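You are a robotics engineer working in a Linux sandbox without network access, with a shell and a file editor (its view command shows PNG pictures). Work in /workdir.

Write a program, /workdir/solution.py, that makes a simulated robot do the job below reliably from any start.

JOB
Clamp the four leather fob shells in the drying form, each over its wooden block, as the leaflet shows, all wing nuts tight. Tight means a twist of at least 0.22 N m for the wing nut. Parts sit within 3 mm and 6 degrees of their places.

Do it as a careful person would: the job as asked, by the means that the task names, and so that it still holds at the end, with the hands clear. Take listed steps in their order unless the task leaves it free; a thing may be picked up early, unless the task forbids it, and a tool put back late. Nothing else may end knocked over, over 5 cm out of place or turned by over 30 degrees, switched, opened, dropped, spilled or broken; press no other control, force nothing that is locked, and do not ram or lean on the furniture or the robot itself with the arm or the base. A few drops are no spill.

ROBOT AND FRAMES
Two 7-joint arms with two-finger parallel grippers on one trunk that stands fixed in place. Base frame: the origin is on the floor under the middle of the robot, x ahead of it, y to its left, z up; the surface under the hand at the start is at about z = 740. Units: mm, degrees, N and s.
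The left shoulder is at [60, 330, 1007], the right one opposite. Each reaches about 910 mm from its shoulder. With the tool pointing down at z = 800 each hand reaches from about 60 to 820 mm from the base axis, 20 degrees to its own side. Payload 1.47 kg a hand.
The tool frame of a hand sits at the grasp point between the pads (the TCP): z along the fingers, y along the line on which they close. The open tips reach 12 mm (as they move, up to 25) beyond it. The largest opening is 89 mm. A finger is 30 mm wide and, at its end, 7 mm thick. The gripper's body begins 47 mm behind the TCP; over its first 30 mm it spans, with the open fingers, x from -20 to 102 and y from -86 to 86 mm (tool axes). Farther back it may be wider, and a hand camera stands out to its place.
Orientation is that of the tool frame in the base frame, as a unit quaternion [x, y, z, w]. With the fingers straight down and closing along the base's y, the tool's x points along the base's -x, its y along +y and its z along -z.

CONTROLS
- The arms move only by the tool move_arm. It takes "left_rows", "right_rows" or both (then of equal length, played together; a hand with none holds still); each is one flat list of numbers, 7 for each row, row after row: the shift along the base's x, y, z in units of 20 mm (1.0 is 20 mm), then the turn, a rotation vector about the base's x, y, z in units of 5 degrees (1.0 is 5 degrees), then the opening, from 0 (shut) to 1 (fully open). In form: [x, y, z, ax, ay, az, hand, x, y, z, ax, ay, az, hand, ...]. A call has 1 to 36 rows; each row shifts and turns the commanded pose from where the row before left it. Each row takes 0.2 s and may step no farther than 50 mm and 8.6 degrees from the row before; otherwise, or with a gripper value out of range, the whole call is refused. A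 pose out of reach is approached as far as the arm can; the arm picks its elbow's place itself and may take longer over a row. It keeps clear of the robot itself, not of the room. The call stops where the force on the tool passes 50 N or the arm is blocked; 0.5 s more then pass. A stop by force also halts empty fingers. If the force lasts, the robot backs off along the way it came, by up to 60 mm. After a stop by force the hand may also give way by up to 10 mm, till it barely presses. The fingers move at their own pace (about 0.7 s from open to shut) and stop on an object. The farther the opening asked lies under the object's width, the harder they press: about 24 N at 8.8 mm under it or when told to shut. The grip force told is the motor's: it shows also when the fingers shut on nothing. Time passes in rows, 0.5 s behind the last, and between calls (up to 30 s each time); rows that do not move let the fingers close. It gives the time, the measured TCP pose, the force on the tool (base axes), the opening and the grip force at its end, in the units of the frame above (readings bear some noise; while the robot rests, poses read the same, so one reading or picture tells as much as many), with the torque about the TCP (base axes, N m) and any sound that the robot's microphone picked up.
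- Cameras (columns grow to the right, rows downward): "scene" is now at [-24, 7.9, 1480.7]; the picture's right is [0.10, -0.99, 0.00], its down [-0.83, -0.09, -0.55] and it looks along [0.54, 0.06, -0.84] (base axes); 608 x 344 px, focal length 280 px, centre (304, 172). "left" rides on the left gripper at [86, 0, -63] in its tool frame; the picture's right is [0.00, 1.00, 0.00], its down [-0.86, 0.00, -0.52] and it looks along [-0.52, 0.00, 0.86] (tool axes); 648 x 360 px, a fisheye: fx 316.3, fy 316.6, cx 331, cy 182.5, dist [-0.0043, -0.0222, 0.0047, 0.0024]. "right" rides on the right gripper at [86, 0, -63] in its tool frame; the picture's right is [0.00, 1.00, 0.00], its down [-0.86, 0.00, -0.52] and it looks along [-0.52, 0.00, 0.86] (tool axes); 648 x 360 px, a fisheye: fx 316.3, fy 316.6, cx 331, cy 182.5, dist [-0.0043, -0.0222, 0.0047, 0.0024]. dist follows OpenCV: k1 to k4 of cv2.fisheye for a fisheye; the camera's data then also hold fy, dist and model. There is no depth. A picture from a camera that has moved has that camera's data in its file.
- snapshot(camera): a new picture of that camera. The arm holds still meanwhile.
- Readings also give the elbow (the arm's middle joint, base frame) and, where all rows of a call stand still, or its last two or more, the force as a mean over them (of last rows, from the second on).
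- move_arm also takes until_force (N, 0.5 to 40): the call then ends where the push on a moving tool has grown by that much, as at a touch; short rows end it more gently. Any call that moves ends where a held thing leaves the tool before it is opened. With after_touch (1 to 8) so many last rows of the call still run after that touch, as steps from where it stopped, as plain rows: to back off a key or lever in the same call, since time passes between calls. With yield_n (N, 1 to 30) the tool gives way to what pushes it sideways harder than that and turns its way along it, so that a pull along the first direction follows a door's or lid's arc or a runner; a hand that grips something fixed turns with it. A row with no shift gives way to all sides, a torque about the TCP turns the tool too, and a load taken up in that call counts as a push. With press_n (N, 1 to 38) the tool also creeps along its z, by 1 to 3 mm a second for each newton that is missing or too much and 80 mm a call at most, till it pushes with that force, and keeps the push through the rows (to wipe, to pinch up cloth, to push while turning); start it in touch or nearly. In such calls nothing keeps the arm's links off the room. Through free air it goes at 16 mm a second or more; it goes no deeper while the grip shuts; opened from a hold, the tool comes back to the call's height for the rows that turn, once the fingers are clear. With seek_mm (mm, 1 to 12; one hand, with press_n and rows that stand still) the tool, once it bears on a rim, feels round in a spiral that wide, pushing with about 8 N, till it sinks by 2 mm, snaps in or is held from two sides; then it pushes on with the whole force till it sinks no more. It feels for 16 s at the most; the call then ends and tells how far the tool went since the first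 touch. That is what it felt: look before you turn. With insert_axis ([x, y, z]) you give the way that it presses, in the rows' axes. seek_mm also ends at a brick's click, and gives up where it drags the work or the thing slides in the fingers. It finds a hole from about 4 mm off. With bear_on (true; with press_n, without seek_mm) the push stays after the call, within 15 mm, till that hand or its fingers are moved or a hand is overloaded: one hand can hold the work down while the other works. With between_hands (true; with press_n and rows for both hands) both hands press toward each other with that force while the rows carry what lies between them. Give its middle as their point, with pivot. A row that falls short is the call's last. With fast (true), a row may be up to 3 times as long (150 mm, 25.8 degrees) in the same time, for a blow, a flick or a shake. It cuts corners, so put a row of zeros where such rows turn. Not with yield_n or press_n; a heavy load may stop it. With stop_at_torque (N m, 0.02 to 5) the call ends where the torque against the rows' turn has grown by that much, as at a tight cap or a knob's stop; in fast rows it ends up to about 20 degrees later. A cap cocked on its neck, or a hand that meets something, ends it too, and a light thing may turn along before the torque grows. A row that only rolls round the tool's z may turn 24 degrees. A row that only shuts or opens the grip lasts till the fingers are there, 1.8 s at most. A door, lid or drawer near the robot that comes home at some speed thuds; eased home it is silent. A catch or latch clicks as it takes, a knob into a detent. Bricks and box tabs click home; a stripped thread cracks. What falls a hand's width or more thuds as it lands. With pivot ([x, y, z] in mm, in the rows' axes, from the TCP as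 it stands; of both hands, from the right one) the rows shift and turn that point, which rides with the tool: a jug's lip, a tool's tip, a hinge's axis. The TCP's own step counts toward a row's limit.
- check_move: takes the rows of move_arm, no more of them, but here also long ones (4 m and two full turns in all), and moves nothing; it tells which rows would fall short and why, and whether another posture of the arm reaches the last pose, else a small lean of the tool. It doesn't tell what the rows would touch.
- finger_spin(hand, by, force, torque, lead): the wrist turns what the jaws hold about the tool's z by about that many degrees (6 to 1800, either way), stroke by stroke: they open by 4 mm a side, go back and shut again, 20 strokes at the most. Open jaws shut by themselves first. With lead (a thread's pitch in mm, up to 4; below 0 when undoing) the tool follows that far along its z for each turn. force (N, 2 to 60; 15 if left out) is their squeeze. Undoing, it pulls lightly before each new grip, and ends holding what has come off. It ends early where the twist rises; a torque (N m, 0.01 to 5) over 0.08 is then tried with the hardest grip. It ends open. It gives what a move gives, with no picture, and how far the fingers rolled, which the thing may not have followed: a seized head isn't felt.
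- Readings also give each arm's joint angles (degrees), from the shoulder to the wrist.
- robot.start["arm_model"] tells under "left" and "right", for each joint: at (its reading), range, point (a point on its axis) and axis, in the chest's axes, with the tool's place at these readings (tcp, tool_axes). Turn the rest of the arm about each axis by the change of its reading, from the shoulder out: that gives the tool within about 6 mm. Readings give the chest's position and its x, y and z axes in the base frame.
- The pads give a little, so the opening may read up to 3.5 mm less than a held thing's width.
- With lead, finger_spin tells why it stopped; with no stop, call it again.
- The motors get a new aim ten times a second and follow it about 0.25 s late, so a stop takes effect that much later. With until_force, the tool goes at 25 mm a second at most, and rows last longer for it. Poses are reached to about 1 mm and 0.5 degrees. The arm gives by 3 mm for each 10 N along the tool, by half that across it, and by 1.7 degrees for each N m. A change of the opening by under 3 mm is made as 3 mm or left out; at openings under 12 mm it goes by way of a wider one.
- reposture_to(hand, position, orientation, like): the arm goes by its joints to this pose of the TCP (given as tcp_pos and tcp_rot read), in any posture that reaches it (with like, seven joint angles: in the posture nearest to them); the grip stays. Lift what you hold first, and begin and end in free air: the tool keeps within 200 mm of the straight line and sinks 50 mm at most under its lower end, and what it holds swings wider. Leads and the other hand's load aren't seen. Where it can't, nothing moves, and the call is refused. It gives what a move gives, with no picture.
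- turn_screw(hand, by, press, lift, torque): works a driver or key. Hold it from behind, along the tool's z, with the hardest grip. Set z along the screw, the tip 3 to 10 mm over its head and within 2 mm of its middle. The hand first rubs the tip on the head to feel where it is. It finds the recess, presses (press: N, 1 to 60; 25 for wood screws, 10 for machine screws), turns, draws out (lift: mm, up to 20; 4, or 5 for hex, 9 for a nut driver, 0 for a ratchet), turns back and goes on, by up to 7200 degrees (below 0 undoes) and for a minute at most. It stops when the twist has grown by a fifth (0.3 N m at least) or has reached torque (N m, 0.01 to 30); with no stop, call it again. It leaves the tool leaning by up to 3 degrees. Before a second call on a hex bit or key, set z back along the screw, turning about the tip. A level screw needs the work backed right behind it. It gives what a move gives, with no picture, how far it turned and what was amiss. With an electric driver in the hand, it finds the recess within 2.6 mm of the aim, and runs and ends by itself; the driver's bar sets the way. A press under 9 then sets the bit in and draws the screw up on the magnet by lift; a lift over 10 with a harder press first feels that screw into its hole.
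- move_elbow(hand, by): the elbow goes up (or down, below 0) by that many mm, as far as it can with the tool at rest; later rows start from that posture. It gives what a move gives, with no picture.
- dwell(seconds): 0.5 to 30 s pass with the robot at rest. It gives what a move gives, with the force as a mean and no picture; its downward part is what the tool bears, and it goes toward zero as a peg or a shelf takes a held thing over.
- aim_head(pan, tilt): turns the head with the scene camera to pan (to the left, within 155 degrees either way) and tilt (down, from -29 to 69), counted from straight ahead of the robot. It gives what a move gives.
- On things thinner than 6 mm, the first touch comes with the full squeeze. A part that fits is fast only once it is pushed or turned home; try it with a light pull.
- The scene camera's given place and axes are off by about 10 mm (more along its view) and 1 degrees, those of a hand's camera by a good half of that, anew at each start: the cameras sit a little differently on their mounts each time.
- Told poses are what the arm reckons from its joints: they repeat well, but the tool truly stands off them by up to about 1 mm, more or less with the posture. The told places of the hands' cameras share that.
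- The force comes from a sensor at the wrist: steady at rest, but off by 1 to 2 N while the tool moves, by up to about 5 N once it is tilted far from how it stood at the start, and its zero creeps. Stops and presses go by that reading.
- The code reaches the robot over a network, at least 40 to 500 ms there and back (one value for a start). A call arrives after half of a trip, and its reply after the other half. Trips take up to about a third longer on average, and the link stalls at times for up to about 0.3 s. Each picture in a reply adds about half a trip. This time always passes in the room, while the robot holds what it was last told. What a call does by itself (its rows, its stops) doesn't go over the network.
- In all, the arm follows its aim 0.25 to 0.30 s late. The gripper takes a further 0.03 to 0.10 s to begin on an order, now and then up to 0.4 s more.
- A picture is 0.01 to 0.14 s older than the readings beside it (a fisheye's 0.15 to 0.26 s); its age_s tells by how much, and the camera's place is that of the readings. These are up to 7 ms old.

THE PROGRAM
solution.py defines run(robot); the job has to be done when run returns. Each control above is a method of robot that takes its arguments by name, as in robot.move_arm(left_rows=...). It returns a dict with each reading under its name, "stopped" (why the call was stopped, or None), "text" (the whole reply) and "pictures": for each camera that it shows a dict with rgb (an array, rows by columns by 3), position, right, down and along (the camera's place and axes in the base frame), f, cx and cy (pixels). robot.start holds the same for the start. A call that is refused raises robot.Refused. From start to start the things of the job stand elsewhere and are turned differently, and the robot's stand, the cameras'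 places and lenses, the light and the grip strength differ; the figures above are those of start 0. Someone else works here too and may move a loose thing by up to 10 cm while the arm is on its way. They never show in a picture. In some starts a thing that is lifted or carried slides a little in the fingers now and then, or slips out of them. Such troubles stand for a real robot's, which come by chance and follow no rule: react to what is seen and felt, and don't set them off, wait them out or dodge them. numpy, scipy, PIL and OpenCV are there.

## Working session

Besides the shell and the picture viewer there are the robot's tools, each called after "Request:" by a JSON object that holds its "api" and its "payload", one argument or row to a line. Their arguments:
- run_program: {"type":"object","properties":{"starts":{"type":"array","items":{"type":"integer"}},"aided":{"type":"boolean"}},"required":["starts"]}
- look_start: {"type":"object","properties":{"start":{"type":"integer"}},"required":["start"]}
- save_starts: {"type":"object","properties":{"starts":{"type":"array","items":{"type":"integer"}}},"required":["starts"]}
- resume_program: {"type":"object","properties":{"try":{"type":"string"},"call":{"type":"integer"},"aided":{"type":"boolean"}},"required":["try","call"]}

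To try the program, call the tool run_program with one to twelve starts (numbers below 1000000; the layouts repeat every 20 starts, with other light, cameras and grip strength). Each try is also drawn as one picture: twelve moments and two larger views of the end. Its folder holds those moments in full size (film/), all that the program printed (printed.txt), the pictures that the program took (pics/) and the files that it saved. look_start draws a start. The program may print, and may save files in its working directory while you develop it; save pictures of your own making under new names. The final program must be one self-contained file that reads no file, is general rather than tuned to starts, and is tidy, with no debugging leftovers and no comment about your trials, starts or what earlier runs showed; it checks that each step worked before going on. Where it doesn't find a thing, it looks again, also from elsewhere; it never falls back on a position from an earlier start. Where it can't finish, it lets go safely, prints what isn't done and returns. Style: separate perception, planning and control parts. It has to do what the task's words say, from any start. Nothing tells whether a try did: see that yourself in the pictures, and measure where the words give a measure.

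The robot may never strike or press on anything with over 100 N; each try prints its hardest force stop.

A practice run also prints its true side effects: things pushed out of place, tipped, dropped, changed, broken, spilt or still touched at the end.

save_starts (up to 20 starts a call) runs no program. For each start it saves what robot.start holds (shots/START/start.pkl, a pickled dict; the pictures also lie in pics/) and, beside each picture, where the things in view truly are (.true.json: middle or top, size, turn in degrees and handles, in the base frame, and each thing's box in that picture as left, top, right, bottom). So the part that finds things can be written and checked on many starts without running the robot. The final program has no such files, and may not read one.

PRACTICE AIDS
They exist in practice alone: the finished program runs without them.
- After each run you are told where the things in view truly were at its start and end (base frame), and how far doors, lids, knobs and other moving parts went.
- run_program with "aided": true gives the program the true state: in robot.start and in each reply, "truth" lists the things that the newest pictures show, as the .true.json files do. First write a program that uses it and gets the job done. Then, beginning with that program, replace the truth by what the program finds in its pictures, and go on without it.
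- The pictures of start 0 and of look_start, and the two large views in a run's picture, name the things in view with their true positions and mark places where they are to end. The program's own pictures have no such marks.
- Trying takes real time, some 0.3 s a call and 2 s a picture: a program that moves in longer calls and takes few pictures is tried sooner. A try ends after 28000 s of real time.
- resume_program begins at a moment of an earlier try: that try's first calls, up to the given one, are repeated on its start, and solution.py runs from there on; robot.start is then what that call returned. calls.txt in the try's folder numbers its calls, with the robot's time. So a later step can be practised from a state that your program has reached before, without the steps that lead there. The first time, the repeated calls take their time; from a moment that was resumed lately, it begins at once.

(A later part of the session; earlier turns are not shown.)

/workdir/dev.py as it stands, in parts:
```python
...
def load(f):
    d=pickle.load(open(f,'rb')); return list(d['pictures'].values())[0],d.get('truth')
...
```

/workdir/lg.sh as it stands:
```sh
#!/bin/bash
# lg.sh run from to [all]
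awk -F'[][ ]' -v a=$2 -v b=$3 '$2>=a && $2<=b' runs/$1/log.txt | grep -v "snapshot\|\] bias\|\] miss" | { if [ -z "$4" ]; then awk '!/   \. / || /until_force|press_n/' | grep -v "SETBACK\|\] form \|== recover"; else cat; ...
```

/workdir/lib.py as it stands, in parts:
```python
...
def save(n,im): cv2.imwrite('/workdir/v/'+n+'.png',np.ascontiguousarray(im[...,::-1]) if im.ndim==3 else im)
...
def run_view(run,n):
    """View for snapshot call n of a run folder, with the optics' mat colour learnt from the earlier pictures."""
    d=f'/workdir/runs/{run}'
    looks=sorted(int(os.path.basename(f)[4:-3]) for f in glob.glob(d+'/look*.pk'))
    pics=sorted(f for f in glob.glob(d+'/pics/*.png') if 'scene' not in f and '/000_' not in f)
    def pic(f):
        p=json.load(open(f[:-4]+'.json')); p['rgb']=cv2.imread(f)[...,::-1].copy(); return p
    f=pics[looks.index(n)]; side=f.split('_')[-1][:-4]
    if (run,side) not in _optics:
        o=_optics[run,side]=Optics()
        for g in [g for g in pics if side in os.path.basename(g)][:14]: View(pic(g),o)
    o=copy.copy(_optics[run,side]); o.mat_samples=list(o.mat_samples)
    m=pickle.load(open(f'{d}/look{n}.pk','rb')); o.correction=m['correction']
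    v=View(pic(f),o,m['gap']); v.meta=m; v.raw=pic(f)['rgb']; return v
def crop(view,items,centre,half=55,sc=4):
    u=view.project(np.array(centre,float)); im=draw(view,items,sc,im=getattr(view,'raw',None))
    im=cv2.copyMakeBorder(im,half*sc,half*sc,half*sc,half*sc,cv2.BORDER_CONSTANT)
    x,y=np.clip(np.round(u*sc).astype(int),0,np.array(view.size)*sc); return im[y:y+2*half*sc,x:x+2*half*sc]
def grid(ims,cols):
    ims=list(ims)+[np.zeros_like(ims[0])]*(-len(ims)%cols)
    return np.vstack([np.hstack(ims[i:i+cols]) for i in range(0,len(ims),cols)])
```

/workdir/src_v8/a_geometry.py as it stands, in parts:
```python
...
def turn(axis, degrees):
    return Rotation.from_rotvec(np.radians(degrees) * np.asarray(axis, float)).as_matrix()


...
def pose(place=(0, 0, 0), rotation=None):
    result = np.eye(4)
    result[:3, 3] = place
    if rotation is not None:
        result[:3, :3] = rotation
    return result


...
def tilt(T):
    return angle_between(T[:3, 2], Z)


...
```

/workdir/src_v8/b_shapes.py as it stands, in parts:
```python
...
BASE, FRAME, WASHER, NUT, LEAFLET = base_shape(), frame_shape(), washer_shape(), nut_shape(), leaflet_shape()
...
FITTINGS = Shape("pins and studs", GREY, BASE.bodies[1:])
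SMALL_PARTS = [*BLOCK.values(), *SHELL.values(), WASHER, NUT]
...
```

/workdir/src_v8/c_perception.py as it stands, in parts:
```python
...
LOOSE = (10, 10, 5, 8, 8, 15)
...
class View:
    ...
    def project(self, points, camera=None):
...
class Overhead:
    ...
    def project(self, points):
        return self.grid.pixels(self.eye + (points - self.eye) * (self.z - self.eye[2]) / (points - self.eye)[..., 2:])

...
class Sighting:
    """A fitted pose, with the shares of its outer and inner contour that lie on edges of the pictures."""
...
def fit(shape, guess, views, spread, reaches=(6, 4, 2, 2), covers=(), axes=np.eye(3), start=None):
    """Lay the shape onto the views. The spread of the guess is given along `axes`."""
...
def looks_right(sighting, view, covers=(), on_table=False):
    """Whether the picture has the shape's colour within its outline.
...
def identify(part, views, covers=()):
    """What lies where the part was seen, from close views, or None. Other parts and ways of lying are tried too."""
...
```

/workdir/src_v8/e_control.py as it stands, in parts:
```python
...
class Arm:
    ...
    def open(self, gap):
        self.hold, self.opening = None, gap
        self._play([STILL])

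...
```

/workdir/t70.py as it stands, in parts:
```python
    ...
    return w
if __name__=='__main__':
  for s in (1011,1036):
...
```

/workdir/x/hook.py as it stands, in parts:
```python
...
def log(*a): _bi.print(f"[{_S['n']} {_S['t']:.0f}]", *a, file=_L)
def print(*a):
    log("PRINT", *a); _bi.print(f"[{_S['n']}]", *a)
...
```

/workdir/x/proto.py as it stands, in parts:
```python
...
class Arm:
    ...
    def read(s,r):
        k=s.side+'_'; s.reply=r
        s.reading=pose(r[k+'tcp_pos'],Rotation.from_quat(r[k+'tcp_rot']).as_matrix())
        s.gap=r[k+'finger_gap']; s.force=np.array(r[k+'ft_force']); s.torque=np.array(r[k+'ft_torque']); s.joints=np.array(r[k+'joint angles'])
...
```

```bash
cd /workdir && W=230 ./lg.sh 024_start2000 1190 1430 | head -120
```

```text
[1191 2146] . move_arm r 7 {'until_force': 5} [ 687.9 -461. 769.5] tw -75.1 ln 1.7 gap 53.6 F [-1.0, 0.1, 1.6] 
[1194 2148] held [ 0.9 -0. -1.9 0.2 0.4 -0.2] q0.86 d0.80 v0.81 [ 686.3 -462.5 775.6] 
[1196 2153] INJECT drop nut [ 661.3 -111.1 785.4] tilt 24 local [ 60. 124.4 29.7]
[1198 2156] PRINT Trying again, as the test let the part fall.
[1202 2160] == survey [ 650.9 -103.5 902.2]
[1204 2162] spot nut [ 445. -141. 750.] t99 m0.68; nut [ 678. -140. 751.] t80 m0.61
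[1204 2162] spot nut [ 481. -149. 783.] t3 m0.74; nut [ 577. -156. 787.] t0 m0.68
[1204 2162] == examine nut [-108. 45.]
[1204 2162] grasp right [ 453.2 -135.4 784.1] tw -116 ln 0 cr 0.0 DRAG [-17.3 -10. 0. ]
[1208 2170] identify nut c[ 445.4 -141. 749.9] yaw 126.5 tilt 99.0 q0.93 d0.80 v0.39 -> None 
[1208 2170] == survey [ 445.4 -141. 749.9]
[1210 2174] spot 
[1210 2174] spot nut [ 583. -151. 783.] t5 m0.69; nut [ 489. -145. 786.] t2 m0.62
[1210 2174] == examine nut [-108. 45.]
[1210 2174] PRINT Trying again, as the nut is out of reach.
[1214 2182] == survey [ 444.9 -137.6 952. ]
[1216 2184] spot 
[1216 2184] spot nut [ 584. -151. 782.] t6 m0.70; nut [ 490. -145. 783.] t2 m0.67
[1216 2184] == survey [ 532.7 -142.6 755.9]
[1218 2187] spot 
[1218 2187] spot nut [ 484. -153. 774.] t92 m0.58; nut [ 584. -154. 780.] t81 m0.51
[1218 2187] == survey [ 333.3 -127.2 756. ]
[1221 2192] spot 
[1221 2192] == survey [540.4 -42.9 755.9]
[1224 2199] spot nut [ 587. -188. 749.] t97 m0.54; nut [ 483. -181. 751.] t121 m0.48
[1224 2199] spot nut [ 581. -157. 774.] t117 m0.60; nut [600. 68. 773.] t115 m0.59; nut [ 483. -163. 768.] t106 m0.58; nut [502. 74. 777.] t89 m0.55; nut [ 482. -138. 779.] t93 m0.54
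[1224 2199] == survey [ 517.3 -342. 755.9]
[1228 2208] spot nut [ 670. -136. 755.] t3 m0.48
[1228 2208] == survey [548. 56.9 755.9]
[1232 2218] spot 
[1232 2218] spot nut [605. 60. 767.] t122 m0.61; nut [500. 78. 775.] t92 m0.55
[1232 2218] == survey [ 317.9 -326.6 756. ]
[1237 2228] spot 
[1237 2228] == survey [348.6 72.2 756. ]
[1241 2239] spot 
[1241 2239] == survey [ 732.1 -157.9 755.8]
[1245 2247] spot nut [ 684. -127. 751.] t116 m0.62; nut [ 681. -148. 754.] t8 m0.53
[1245 2247] == survey [ 716.7 -357.4 755.8]
[1247 2250] spot nut [ 670. -149. 755.] t9 m0.49
[1247 2250] == survey [747.5 41.5 755.8]
[1250 2255] spot 
[1250 2255] == survey [ 501.9 -541.4 755.9]
[1254 2263] spot 
[1254 2263] == survey [563.4 256.3 755.9]
[1259 2273] spot 
[1259 2273] == survey [ 302.5 -526. 756. ]
[1263 2280] spot 
[1263 2280] == survey [364. 271.6 756. ]
[1268 2290] spot 
[1268 2290] == survey [ 701.3 -556.8 755.8]
[1272 2298] spot 
[1272 2298] == survey [762.8 240.9 755.8]
[1276 2307] spot 
[1276 2307] == survey [578.8 455.7 755.9]
[1278 2310] spot nut [720. 641. 752.] t91 m0.49
[1278 2310] == survey [379.4 471.1 756. ]
[1280 2314] spot nut [220. 229. 752.] t131 m0.72
[1280 2314] == survey [778.2 440.3 755.8]
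[1282 2318] spot 
[1282 2318] == examine nut [-108. 45.]
[1282 2318] grasp right [600. 68.1 779.3] tw 82 ln 0 cr 160.4 w 38.2/54 cost 285.3 det 2
[1290 2333] identify nut c[605.3 60.1 766.9] yaw 28.3 tilt 123.5 q0.68 d0.80 v0.85 -> None 
[1290 2333] == survey [605.3 60.1 766.9]
[1292 2338] spot 
[1292 2338] spot nut [498. 68. 769.] t129 m0.54; nut [604. 62. 775.] t86 m0.52
[1292 2338] == survey [ 535. -143.5 755.7]
[1295 2346] spot 
[1295 2346] spot nut [ 484. -153. 773.] t93 m0.55; nut [ 582. -162. 778.] t86 m0.51
[1295 2346] == survey [ 335.6 -128.1 755.8]
[1297 2350] spot 
[1297 2350] == survey [542.8 -43.8 755.7]
[1300 2357] spot nut [ 570. -185. 751.] t86 m0.56; nut [ 495. -184. 750.] t123 m0.52
[1300 2357] spot nut [ 487. -152. 782.] t3 m0.71; nut [ 586. -148. 776.] t88 m0.64; nut [599. 68. 772.] t115 m0.58; nut [498. 69. 773.] t99 m0.51
[1300 2357] == survey [ 519.6 -342.9 755.6]
[1304 2366] spot nut [ 673. -139. 751.] t119 m0.70; nut [ 658. -153. 757.] t168 m0.46
[1304 2366] == examine nut [-108. 45.]
[1304 2366] grasp right [ 664. -136.7 765.6] tw 147 ln 0 cr 242.1 w 38.4/54 cost 383.5 det 2
[1308 2372] identify nut c[ 673.4 -138.6 751.4] yaw 74.9 tilt 118.7 q0.84 d0.80 v0.50 -> None 
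[1308 2372] == survey [ 673.4 -138.6 751.4]
[1310 2377] spot nut [ 675. -138. 747.] t125 m0.70
[1310 2377] spot nut [ 586. -166. 773.] t83 m0.49
[1310 2377] == examine nut [-108. 45.]
[1310 2377] grasp right [ 563.4 -191.6 767. ] tw -150 ln 0 cr 232.9 w 38.1/54 cost 304.7 det 1
[1315 2386] identify nut c[ 569.8 -185.2 751.3] yaw 135.0 tilt 85.8 q0.75 d0.80 v0.40 -> None 
[1315 2386] == survey [ 569.8 -185.2 751.3]
[1317 2389] spot 
[1317 2389] spot nut [ 485. -144. 785.] t1 m0.84; nut [ 585. -156. 778.] t110 m0.53
[1317 2389] == examine nut [-108. 45.]
[1317 2389] grasp right [ 671.5 -135.8 784.6] tw 132 ln 0 cr 0.2 DRAG [-31.8 -31.8 0. ]
[1321 2395] identify nut c[ 675.2 -138.2 747.1] yaw -117.1 tilt 125.2 q0.76 d0.80 v0.69 -> None 
[1321 2395] == survey [ 675.2 -138.2 747.1]
[1323 2399] spot nut [ 682. -140. 751.] t94 m0.61
[1323 2399] spot nut [ 573. -153. 785.] t2 m0.77
[1323 2399] == survey [ 535. -143.5 755.7]
[1325 2403] spot 
[1325 2403] spot nut [ 484. -154. 775.] t87 m0.55; nut [ 585. -155. 773.] t89 m0.52
[1325 2403] == survey [ 335.6 -128.1 755.8]
[1327 2407] spot nut [538. 110. 749.] t91 m0.74
[1327 2407] == examine nut [-108. 45.]
[1327 2407] grasp right [538.9 105.1 781.9] tw -57 ln 0 cr 0.0 DRAG [-19.3 5.2 0. ]
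[1332 2415] identify nut c[537.8 110.4 749.1] yaw 19.0 tilt 90.8 q0.80 d0.80 v0.62 -> None 
[1332 2415] == survey [537.8 110.4 749.1]
[1334 2419] spot 
[1334 2419] spot nut [608. 55. 761.] t129 m0.61; nut [499. 73. 777.] t96 m0.50
[1334 2419] == survey [ 535. -143.5 755.7]
[1337 2427] spot 
[1337 2427] spot nut [ 584. -154. 775.] t84 m0.52; nut [ 474. -150. 773.] t83 m0.49
[1337 2427] == survey [ 335.6 -128.1 755.8]
[1339 2431] spot 
[1339 2431] == survey [542.8 -43.8 755.7]
[1343 2439] spot nut [ 489. -182. 751.] t121 m0.60
[1343 2439] spot nut [ 488. -152. 782.] t2 m0.73; nut [ 586. -149. 776.] t88 m0.59; nut [502. 74. 780.] t125 m0.54; nut [602. 60. 780.] t83 m0.49
[1343 2439] == examine nut [-108. 45.]
[1343 2439] grasp left [ 480.9 -184.5 772.1] tw -113 ln 30 cr 337.8 w 38.2/54 cost 421.1 det 1
[1351 2455] identify nut c[ 488.8 -182.1 751.1] yaw 106.0 tilt 121.5 q0.74 d0.80 v0.48 -> None 
[1351 2455] == survey [ 488.8 -182.1 751.1]
[1353 2458] spot nut [ 679. -236. 755.] t5 m0.45
[1353 2458] spot nut [ 489. -143. 784.] t2 m0.78; nut [ 580. -164. 774.] t91 m0.49
[1353 2458] == survey [ 535. -143.5 755.7]
[1355 2461] spot 
```

```bash
cd /workdir && cat > t80.py <<'E'
from lib import *
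import sys
run=sys.argv[1]; c=np.array(eval(sys.argv[2]),float); calls=[int(x) for x in sys.argv[3:]]
ims=[]
for n in calls:
    v=run_view(run,n)
    ims.append(cv2.resize(v.raw,None,fx=1.2,fy=1.2))
    u=(v.project(c)*1.2).astype(int); cv2.circle(ims[-1],tuple(u.tolist()),45,(255,0,0),1)
    cv2.putText(ims[-1],str(n),(5,20),0,0.7,(255,255,0),2)
save('a',grid(ims,2))
E
grep -n "snapshot" runs/024_start2000/log.txt | awk -F'[][ ]' '$2>=1300 && $2<=1325' | head; python3 t80.py 024_start2000 "(675,-138,748)" 1204 1306 1308 1321
```

```text
2302:[1300 2357]    . snapshot right
2310:[1304 2366]    . snapshot right
2315:[1306 2371]    . snapshot right
2317:[1308 2372]    . snapshot right
2321:[1310 2377]    . snapshot right
2328:[1313 2384]    . snapshot right
2330:[1315 2386]    . snapshot right
2334:[1317 2389]    . snapshot right
2340:[1319 2393]    . snapshot right
2342:[1321 2395]    . snapshot right
```

View /workdir/v/a.png

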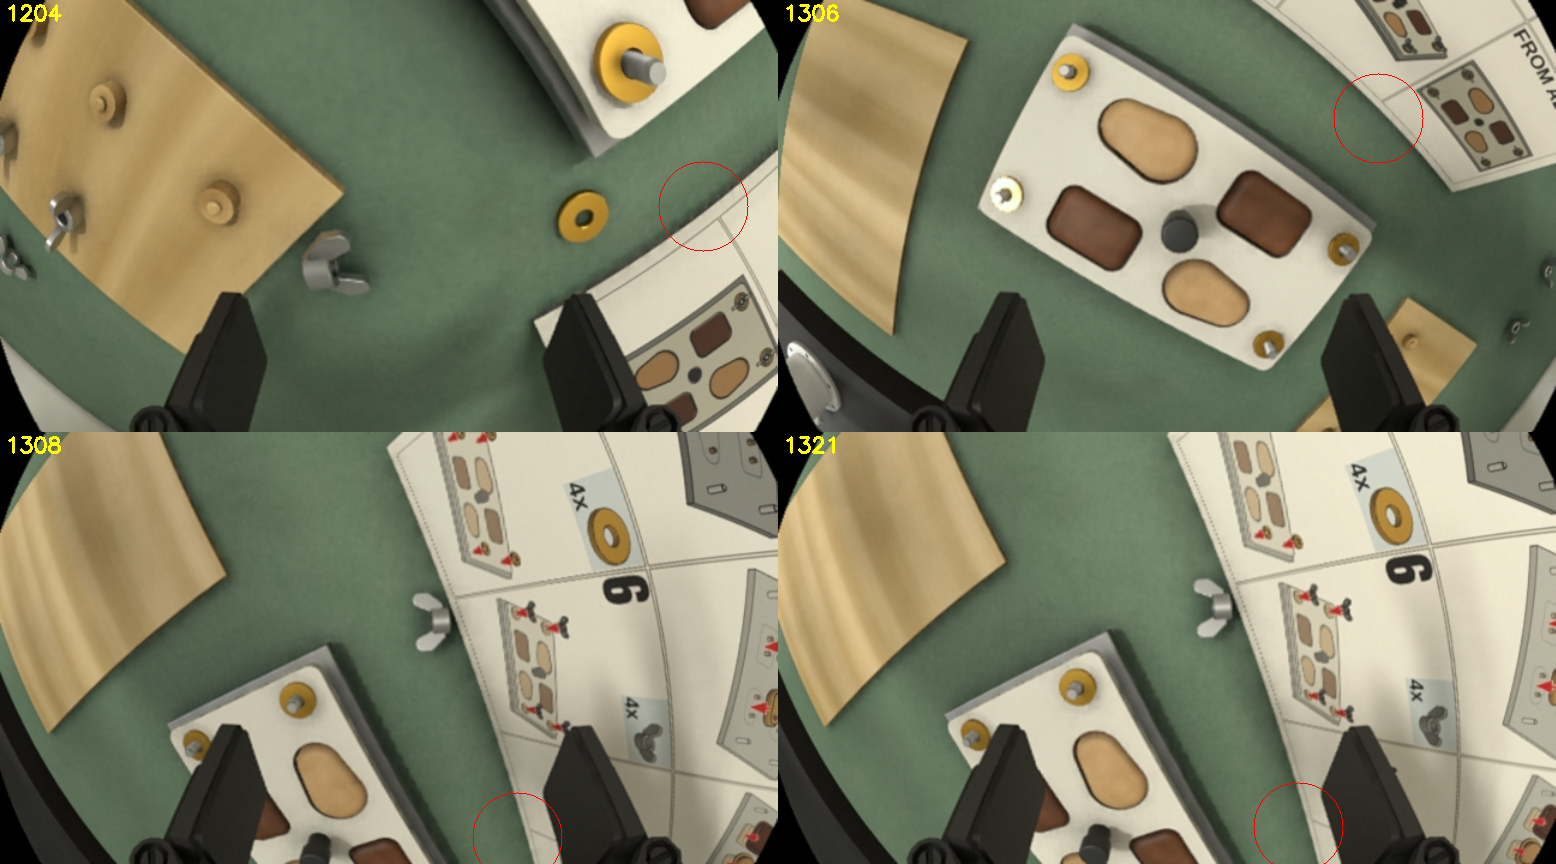

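```bash
cd /workdir && ls runs/024_start2000/pics/*.png | wc -l; ls runs/024_start2000/look*.pk | wc -l; ls runs/024_start2000/pics/*.png | sed -n '1,8p;95,110p' | xargs -n1 basename | tr '\n' ' '; ls runs/024_start2000/pics/*.png | tail -3; ls runs/024_start2000/pics/*.png | xargs -n1 basename | sort -n | tail -3
```

```text
362
358
000_left.png 000_right.png 000_scene.png 005_scene.png 010_right.png 014_right.png 018_right.png 022_right.png 1228_left.png 1230_left.png 1241_right.png 1243_right.png 1257_right.png 1259_right.png 1264_right.png 126_left.png 1272_right.png 1274_right.png 1276_right.png 1278_right.png 1280_right.png 1284_right.png 1286_right.png 1288_right.png runs/024_start2000/pics/994_right.png
runs/024_start2000/pics/996_right.png
runs/024_start2000/pics/998_right.png
1496_right.png
1498_right.png
1501_right.png
```

```bash
cd /workdir && python3 - <<'E'
import re
s=open('lib.py').read()
s=s.replace("pics=sorted(f for f in glob.glob(d+'/pics/*.png') if 'scene' not in f and '/000_' not in f)","pics=sorted((f for f in glob.glob(d+'/pics/*.png') if 'scene' not in f and '/000_' not in f),key=lambda f:int(os.path.basename(f).split('_')[0]))")
open('lib.py','w').write(s)
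E
python3 t80.py 024_start2000 "(675,-138,748)" 1204 1306 1308 1321
```

```text
(no output)
```

View /workdir/v/a.png

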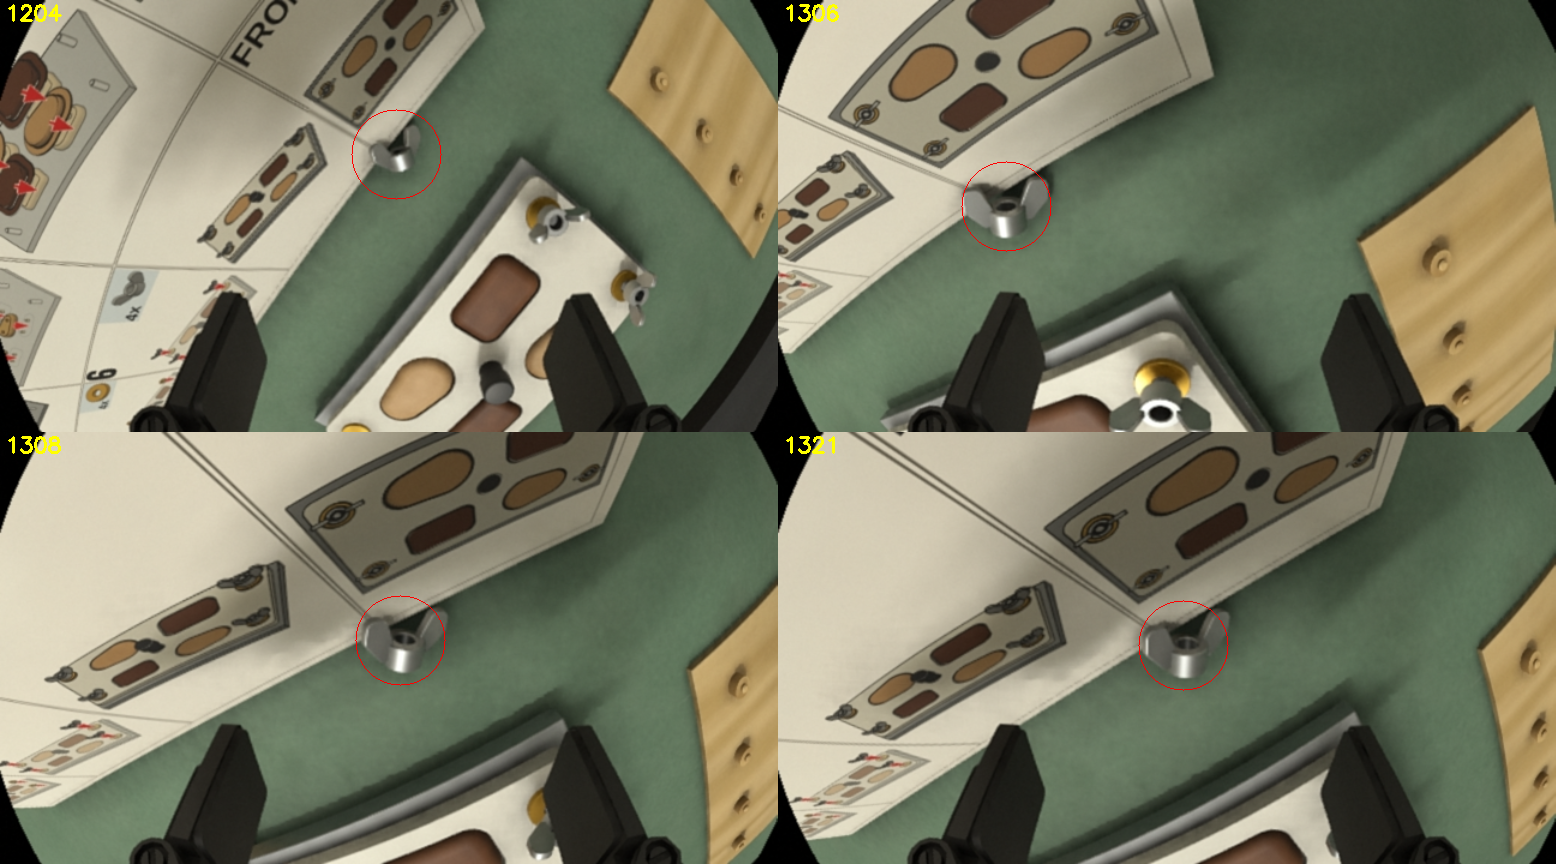

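```bash
cd /workdir && cat > t81.py <<'E'
# collect all identify calls of run 024 (guess, views, result)
import glob,re,pickle,sys
out=[]
for f in sorted(glob.glob(f'runs/{sys.argv[1]}_*/log.txt')):
    run=f.split('/')[1]; snaps=[]
    for l in open(f):
        m=re.match(r'\[(\d+) \d+\]\s+\. snapshot',l)
        if m: snaps.append(int(m[1]))
        m=re.match(r'\[(\d+) \d+\] identify (.*?) c\[(.*?)\] yaw (\S+) tilt (\S+) q(\S+) d(\S+) v(\S+) -> (.*)',l)
        if m:
            r=re.match(r'(.*?) c\[(.*?)\] yaw (\S+) tilt (\S+) q(\S+) d(\S+) v(\S+)',m[9])
            out.append(dict(run=run,views=snaps[-2:],name=m[2],c=[float(x) for x in m[3].split()],yaw=float(m[4]),tilt=float(m[5]),q=float(m[6]),v=float(m[8]),
               res=r and dict(name=r[1],c=[float(x) for x in r[2].split()],yaw=float(r[3]),tilt=float(r[4]),q=float(r[5]),d=float(r[6]),v=float(r[7]))))
pickle.dump(out,open(f't81_{sys.argv[1]}.pk','wb'))
print(len(out), sum(o['res'] is None for o in out))
E
python3 t81.py 024; cat > t82.py <<'E'
from lib import *
out=[o for o in pickle.load(open('t81_024.pk','rb')) if o['res'] is None]
a,b=int(sys.argv[1]),int(sys.argv[2]); ims=[]
for k,o in list(enumerate(out))[a:b]:
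    v=run_view(o['run'],o['views'][-1]); im=crop(v,[],o['c'],half=55,sc=2).copy()
    cv2.putText(im,f"{k} {o['run'][-4:]} {o['views'][-1]} {o['name'][:6]}",(2,14),0,0.45,(255,255,0),1); ims.append(im)
save('a',grid(ims,8))
E
python3 t82.py 0 48
```

```text
884 103
```

View /workdir/v/a.png

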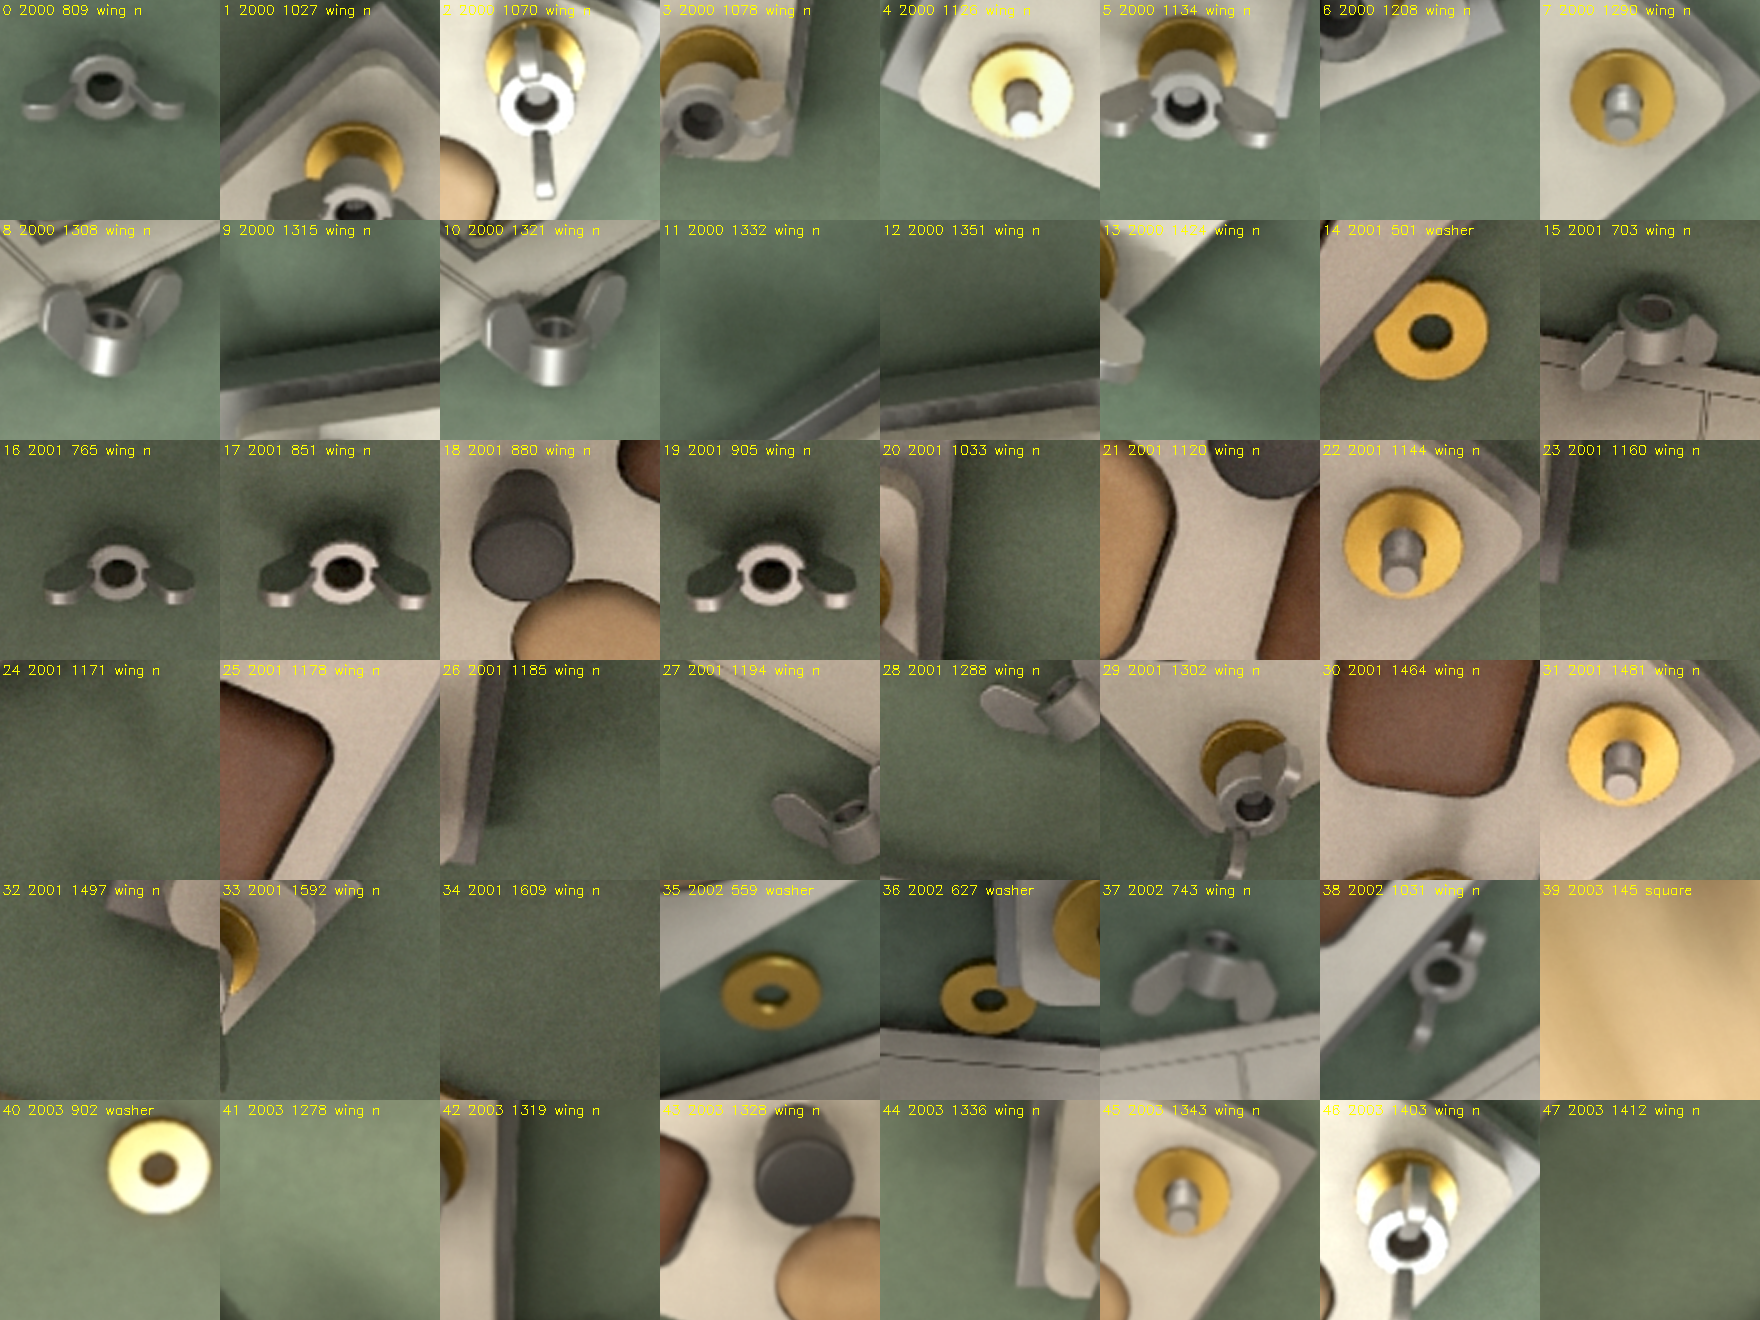

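```bash
cd /workdir && python3 t82.py 48 104
```

```text
(no output)
```

View /workdir/v/a.png

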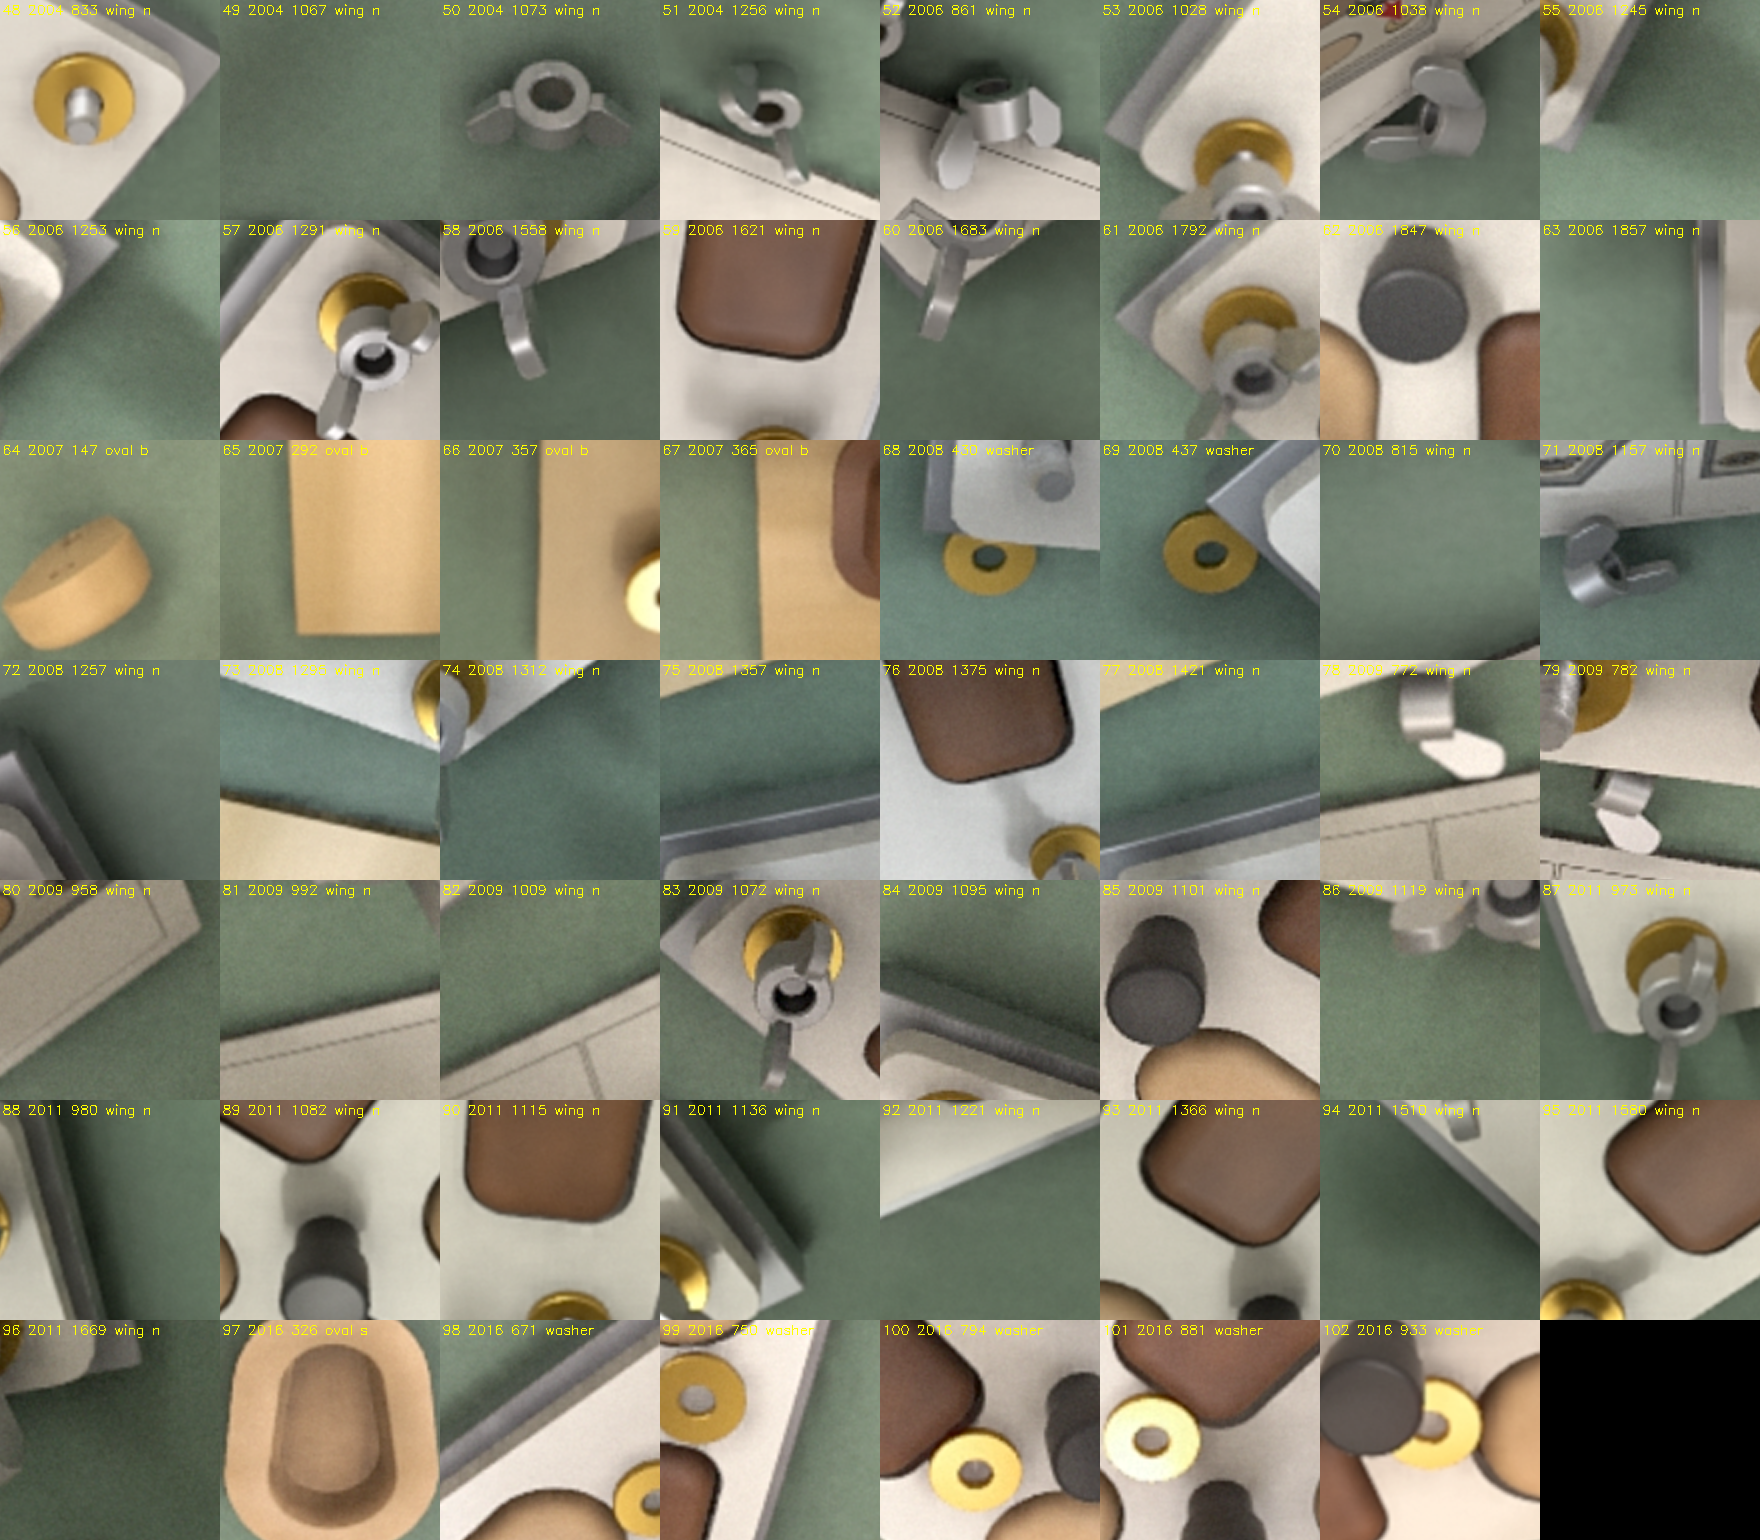

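```bash
cd /workdir && cat > t83.py <<'E'
from lib import *
SH={s.name:s for s in SMALL_PARTS}
allo=pickle.load(open('t81_024.pk','rb'))
out=[o for o in allo if o['res'] is None]
REAL=[0,8,10,14,15,16,17,19,27,28,35,36,37,38,40,50,51,52,54,64,68,69,71,78,79,97,98,99,100,101,102]
def guess_of(o):
    sh=SH[o['name']]
    # yaw is the azimuth of x; tilt about x (both signs tried by caller)
    R=turn(Z,o['yaw'])@turn(X,o['tilt'])
    R2=turn(Z,o['yaw'])@turn(X,-o['tilt'])
    return sh,[pose(np.array(o['c'])-r@sh.middle,r) for r in (R,R2)]
if __name__=='__main__':
    ims=[]
    for k in REAL[int(sys.argv[1]):int(sys.argv[2])]:
        o=out[k]; views=[run_view(o['run'],n) for n in o['views']]; sh,Ts=guess_of(o)
        base=views[-1].meta['base']; covers=[(FITTINGS,base)] if sh is WASHER else []
        T=max(Ts,key=lambda T:fit(sh,T,views,LOOSE,(6,4,2),covers).merit)
        keep=[]
        ft=fit_thoroughly
        def ft2(*a,**k):
            r=ft(*a,**k); keep.append(r); return r
        import lib; lib.fit_thoroughly=ft2
        t=time.time(); r=identify(Sighting(sh,T),views,covers); lib.fit_thoroughly=ft
        b=keep[-1]
        print(k,o['run'][-4:],o['views'],o['name'],o['c'],o['tilt'],'->',r is not None,b.shape.name,b.centre,'tilt %.0f q%.2f d%.2f v%.2f m%.2f'%(tilt(b.pose),b.quality,b.detail,b.visible,b.merit),[looks_right(b,v,covers) for v in views],'%.1fs'%(time.time()-t))
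        for v in views:
            im=crop(v,[(b.shape,b.pose)],b.centre,half=55,sc=2).copy(); cv2.putText(im,str(k),(2,14),0,0.45,(255,255,0),1); ims.append(im)
    save('a',grid(ims,8))
E
python3 t83.py 0 31
```

```text
0 2000 [807, 809] wing nut [606.9, -469.8, 751.6] 0.0 -> False wing nut [ 607.59 -461.85  753.5 ] tilt 14 q0.47 d0.80 v1.00 m0.43 [np.True_, np.True_] 1.3s
8 2000 [1306, 1308] wing nut [673.4, -138.6, 751.4] 118.7 -> True wing nut [ 675.49 -139.78  750.96] tilt 75 q0.74 d0.80 v1.00 m0.68 [np.True_, np.True_] 1.8s
10 2000 [1319, 1321] wing nut [675.2, -138.2, 747.1] 125.2 -> False wing nut [ 673.74 -141.07  754.03] tilt 102 q0.45 d0.80 v1.00 m0.41 [np.True_, np.True_] 1.9s
14 2001 [499, 501] washer [564.9, -65.6, 742.2] 1.5 -> False washer [564.67 -65.56 741.57] tilt 1 q0.47 d0.55 v1.00 m0.38 [np.False_, np.True_] 2.5s
15 2001 [701, 703] wing nut [609.0, -77.8, 747.2] 87.5 -> False wing nut [602.88 -80.06 748.96] tilt 11 q0.54 d0.80 v1.00 m0.49 [np.True_, np.True_] 1.4s
16 2001 [763, 765] wing nut [355.1, -176.1, 751.8] 0.0 -> False wing nut [ 347.62 -173.33  749.51] tilt 7 q0.52 d0.80 v1.00 m0.48 [np.True_, np.True_] 1.2s
17 2001 [849, 851] wing nut [606.6, -385.5, 751.8] 0.0 -> False wing nut [ 602.12 -378.82  748.34] tilt 1 q0.53 d0.80 v1.00 m0.49 [np.True_, np.True_] 1.3s
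19 2001 [903, 905] wing nut [605.3, -512.2, 751.8] 0.0 -> False wing nut [ 605.15 -509.82  738.75] tilt 19 q0.52 d0.80 v1.00 m0.48 [np.False_, np.False_] 1.3s
27 2001 [1192, 1194] wing nut [609.6, -105.3, 750.3] 96.8 -> False wing nut [ 615.88 -121.13  751.17] tilt 13 q0.43 d0.80 v1.00 m0.40 [np.True_, np.True_] 1.4s
28 2001 [1286, 1288] wing nut [586.1, -116.9, 750.0] 111.2 -> False wing nut [ 607.43 -132.45  754.91] tilt 11 q0.41 d0.80 v1.00 m0.38 [np.True_, np.True_] 1.1s
35 2002 [557, 559] washer [576.7, 44.4, 742.3] 7.3 -> False washer [577.47  43.92 741.89] tilt 2 q0.49 d0.67 v1.00 m0.43 [np.False_, np.True_] 4.2s
36 2002 [625, 627] washer [578.7, -91.8, 741.6] 1.7 -> False washer [564.13 -96.83 773.35] tilt 45 q0.77 d0.80 v1.00 m0.71 [np.False_, np.False_] 1.6s
37 2002 [741, 743] wing nut [587.6, 71.4, 751.0] 88.0 -> False wing nut [587.86  71.21 746.63] tilt 86 q0.52 d0.80 v1.00 m0.48 [np.True_, np.True_] 1.3s
38 2002 [1029, 1031] wing nut [564.9, -32.5, 754.7] 1.3 -> False wing nut [565.57 -28.5  750.81] tilt 2 q0.53 d0.80 v1.00 m0.49 [np.True_, np.True_] 1.5s
40 2003 [900, 902] washer [690.4, 411.5, 742.1] 0.0 -> False wing nut [688.09 389.54 752.95] tilt 39 q0.32 d0.80 v1.00 m0.29 [np.False_, np.True_] 1.2s
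50 2004 [1071, 1073] wing nut [508.2, 69.1, 745.5] 114.2 -> False wing nut [510.87  67.49 740.62] tilt 110 q0.53 d0.80 v1.00 m0.49 [np.True_, np.True_] 1.3s
51 2004 [1254, 1256] wing nut [759.7, 211.6, 749.8] 2.7 -> False wing nut [760.22 210.1  750.68] tilt 5 q0.53 d0.80 v1.00 m0.49 [np.True_, np.True_] 1.5s
52 2006 [859, 861] wing nut [682.3, 98.9, 751.2] 20.6 -> False wing nut [683.09  97.39 755.52] tilt 25 q0.41 d0.80 v1.00 m0.38 [np.True_, np.True_] 1.4s
54 2006 [1036, 1038] wing nut [685.7, 101.6, 749.4] 125.6 -> False wing nut [684.85 100.84 737.99] tilt 142 q0.35 d0.80 v1.00 m0.32 [np.True_, np.True_] 1.2s
64 2007 [145, 147] oval block [507.4, 608.7, 758.4] 93.7 -> False oval block [499.64 588.87 768.7 ] tilt 105 q0.38 d0.80 v1.00 m0.35 [np.True_, np.True_] 1.8s
68 2008 [428, 430] washer [518.0, 192.5, 742.1] 3.6 -> False washer [516.56 193.   741.92] tilt 2 q0.51 d0.88 v1.00 m0.49 [np.True_, np.True_] 1.7s
69 2008 [435, 437] washer [516.3, 192.7, 741.0] 1.3 -> False washer [516.56 193.01 741.96] tilt 2 q0.56 d0.70 v1.00 m0.49 [np.False_, np.True_] 1.6s
71 2008 [1155, 1157] wing nut [745.8, 11.6, 751.0] 122.2 -> False wing nut [744.57  16.94 750.94] tilt 31 q0.46 d0.80 v1.00 m0.43 [np.True_, np.True_] 1.1s
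78 2009 [770, 772] wing nut [664.9, -19.0, 748.4] 90.1 -> False wing nut [663.71 -20.76 749.2 ] tilt 89 q0.45 d0.80 v1.00 m0.42 [np.True_, np.True_] 2.8s
79 2009 [780, 782] wing nut [644.4, -6.1, 743.8] 92.1 -> False wing nut [645.04  -8.98 757.12] tilt 89 q0.50 d0.80 v1.00 m0.46 [np.True_, np.True_] 1.9s
97 2016 [324, 326] oval shell [648.7, 413.1, 748.9] 180.0 -> True oval block [666.97 400.34 746.32] tilt 86 q0.56 d0.80 v1.00 m0.51 [np.True_, np.True_] 2.3s
98 2016 [669, 671] washer [589.1, 83.3, 771.9] 2.4 -> False square shell [566.12  70.87 766.71] tilt 11 q0.41 d0.11 v0.95 m0.26 [np.False_, np.False_] 3.3s
99 2016 [748, 750] washer [583.9, 71.0, 772.1] 3.3 -> False washer [555.01  54.3  762.18] tilt 62 q0.74 d0.80 v1.00 m0.68 [np.False_, np.False_] 2.8s
100 2016 [792, 794] washer [539.6, 65.2, 772.0] 1.8 -> False washer [541.59  69.64 781.88] tilt 8 q0.43 d0.41 v1.00 m0.33 [np.True_, np.False_] 3.1s
101 2016 [879, 881] washer [537.5, 59.8, 770.5] 0.9 -> False washer [537.53  60.02 759.47] tilt 47 q0.46 d0.80 v1.00 m0.42 [np.False_, np.False_] 3.1s
102 2016 [931, 933] washer [541.9, 80.0, 770.8] 1.9 -> False washer [539.95  80.5  770.9 ] tilt 2 q0.53 d0.39 v1.00 m0.40 [np.False_, np.False_] 3.4s
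```

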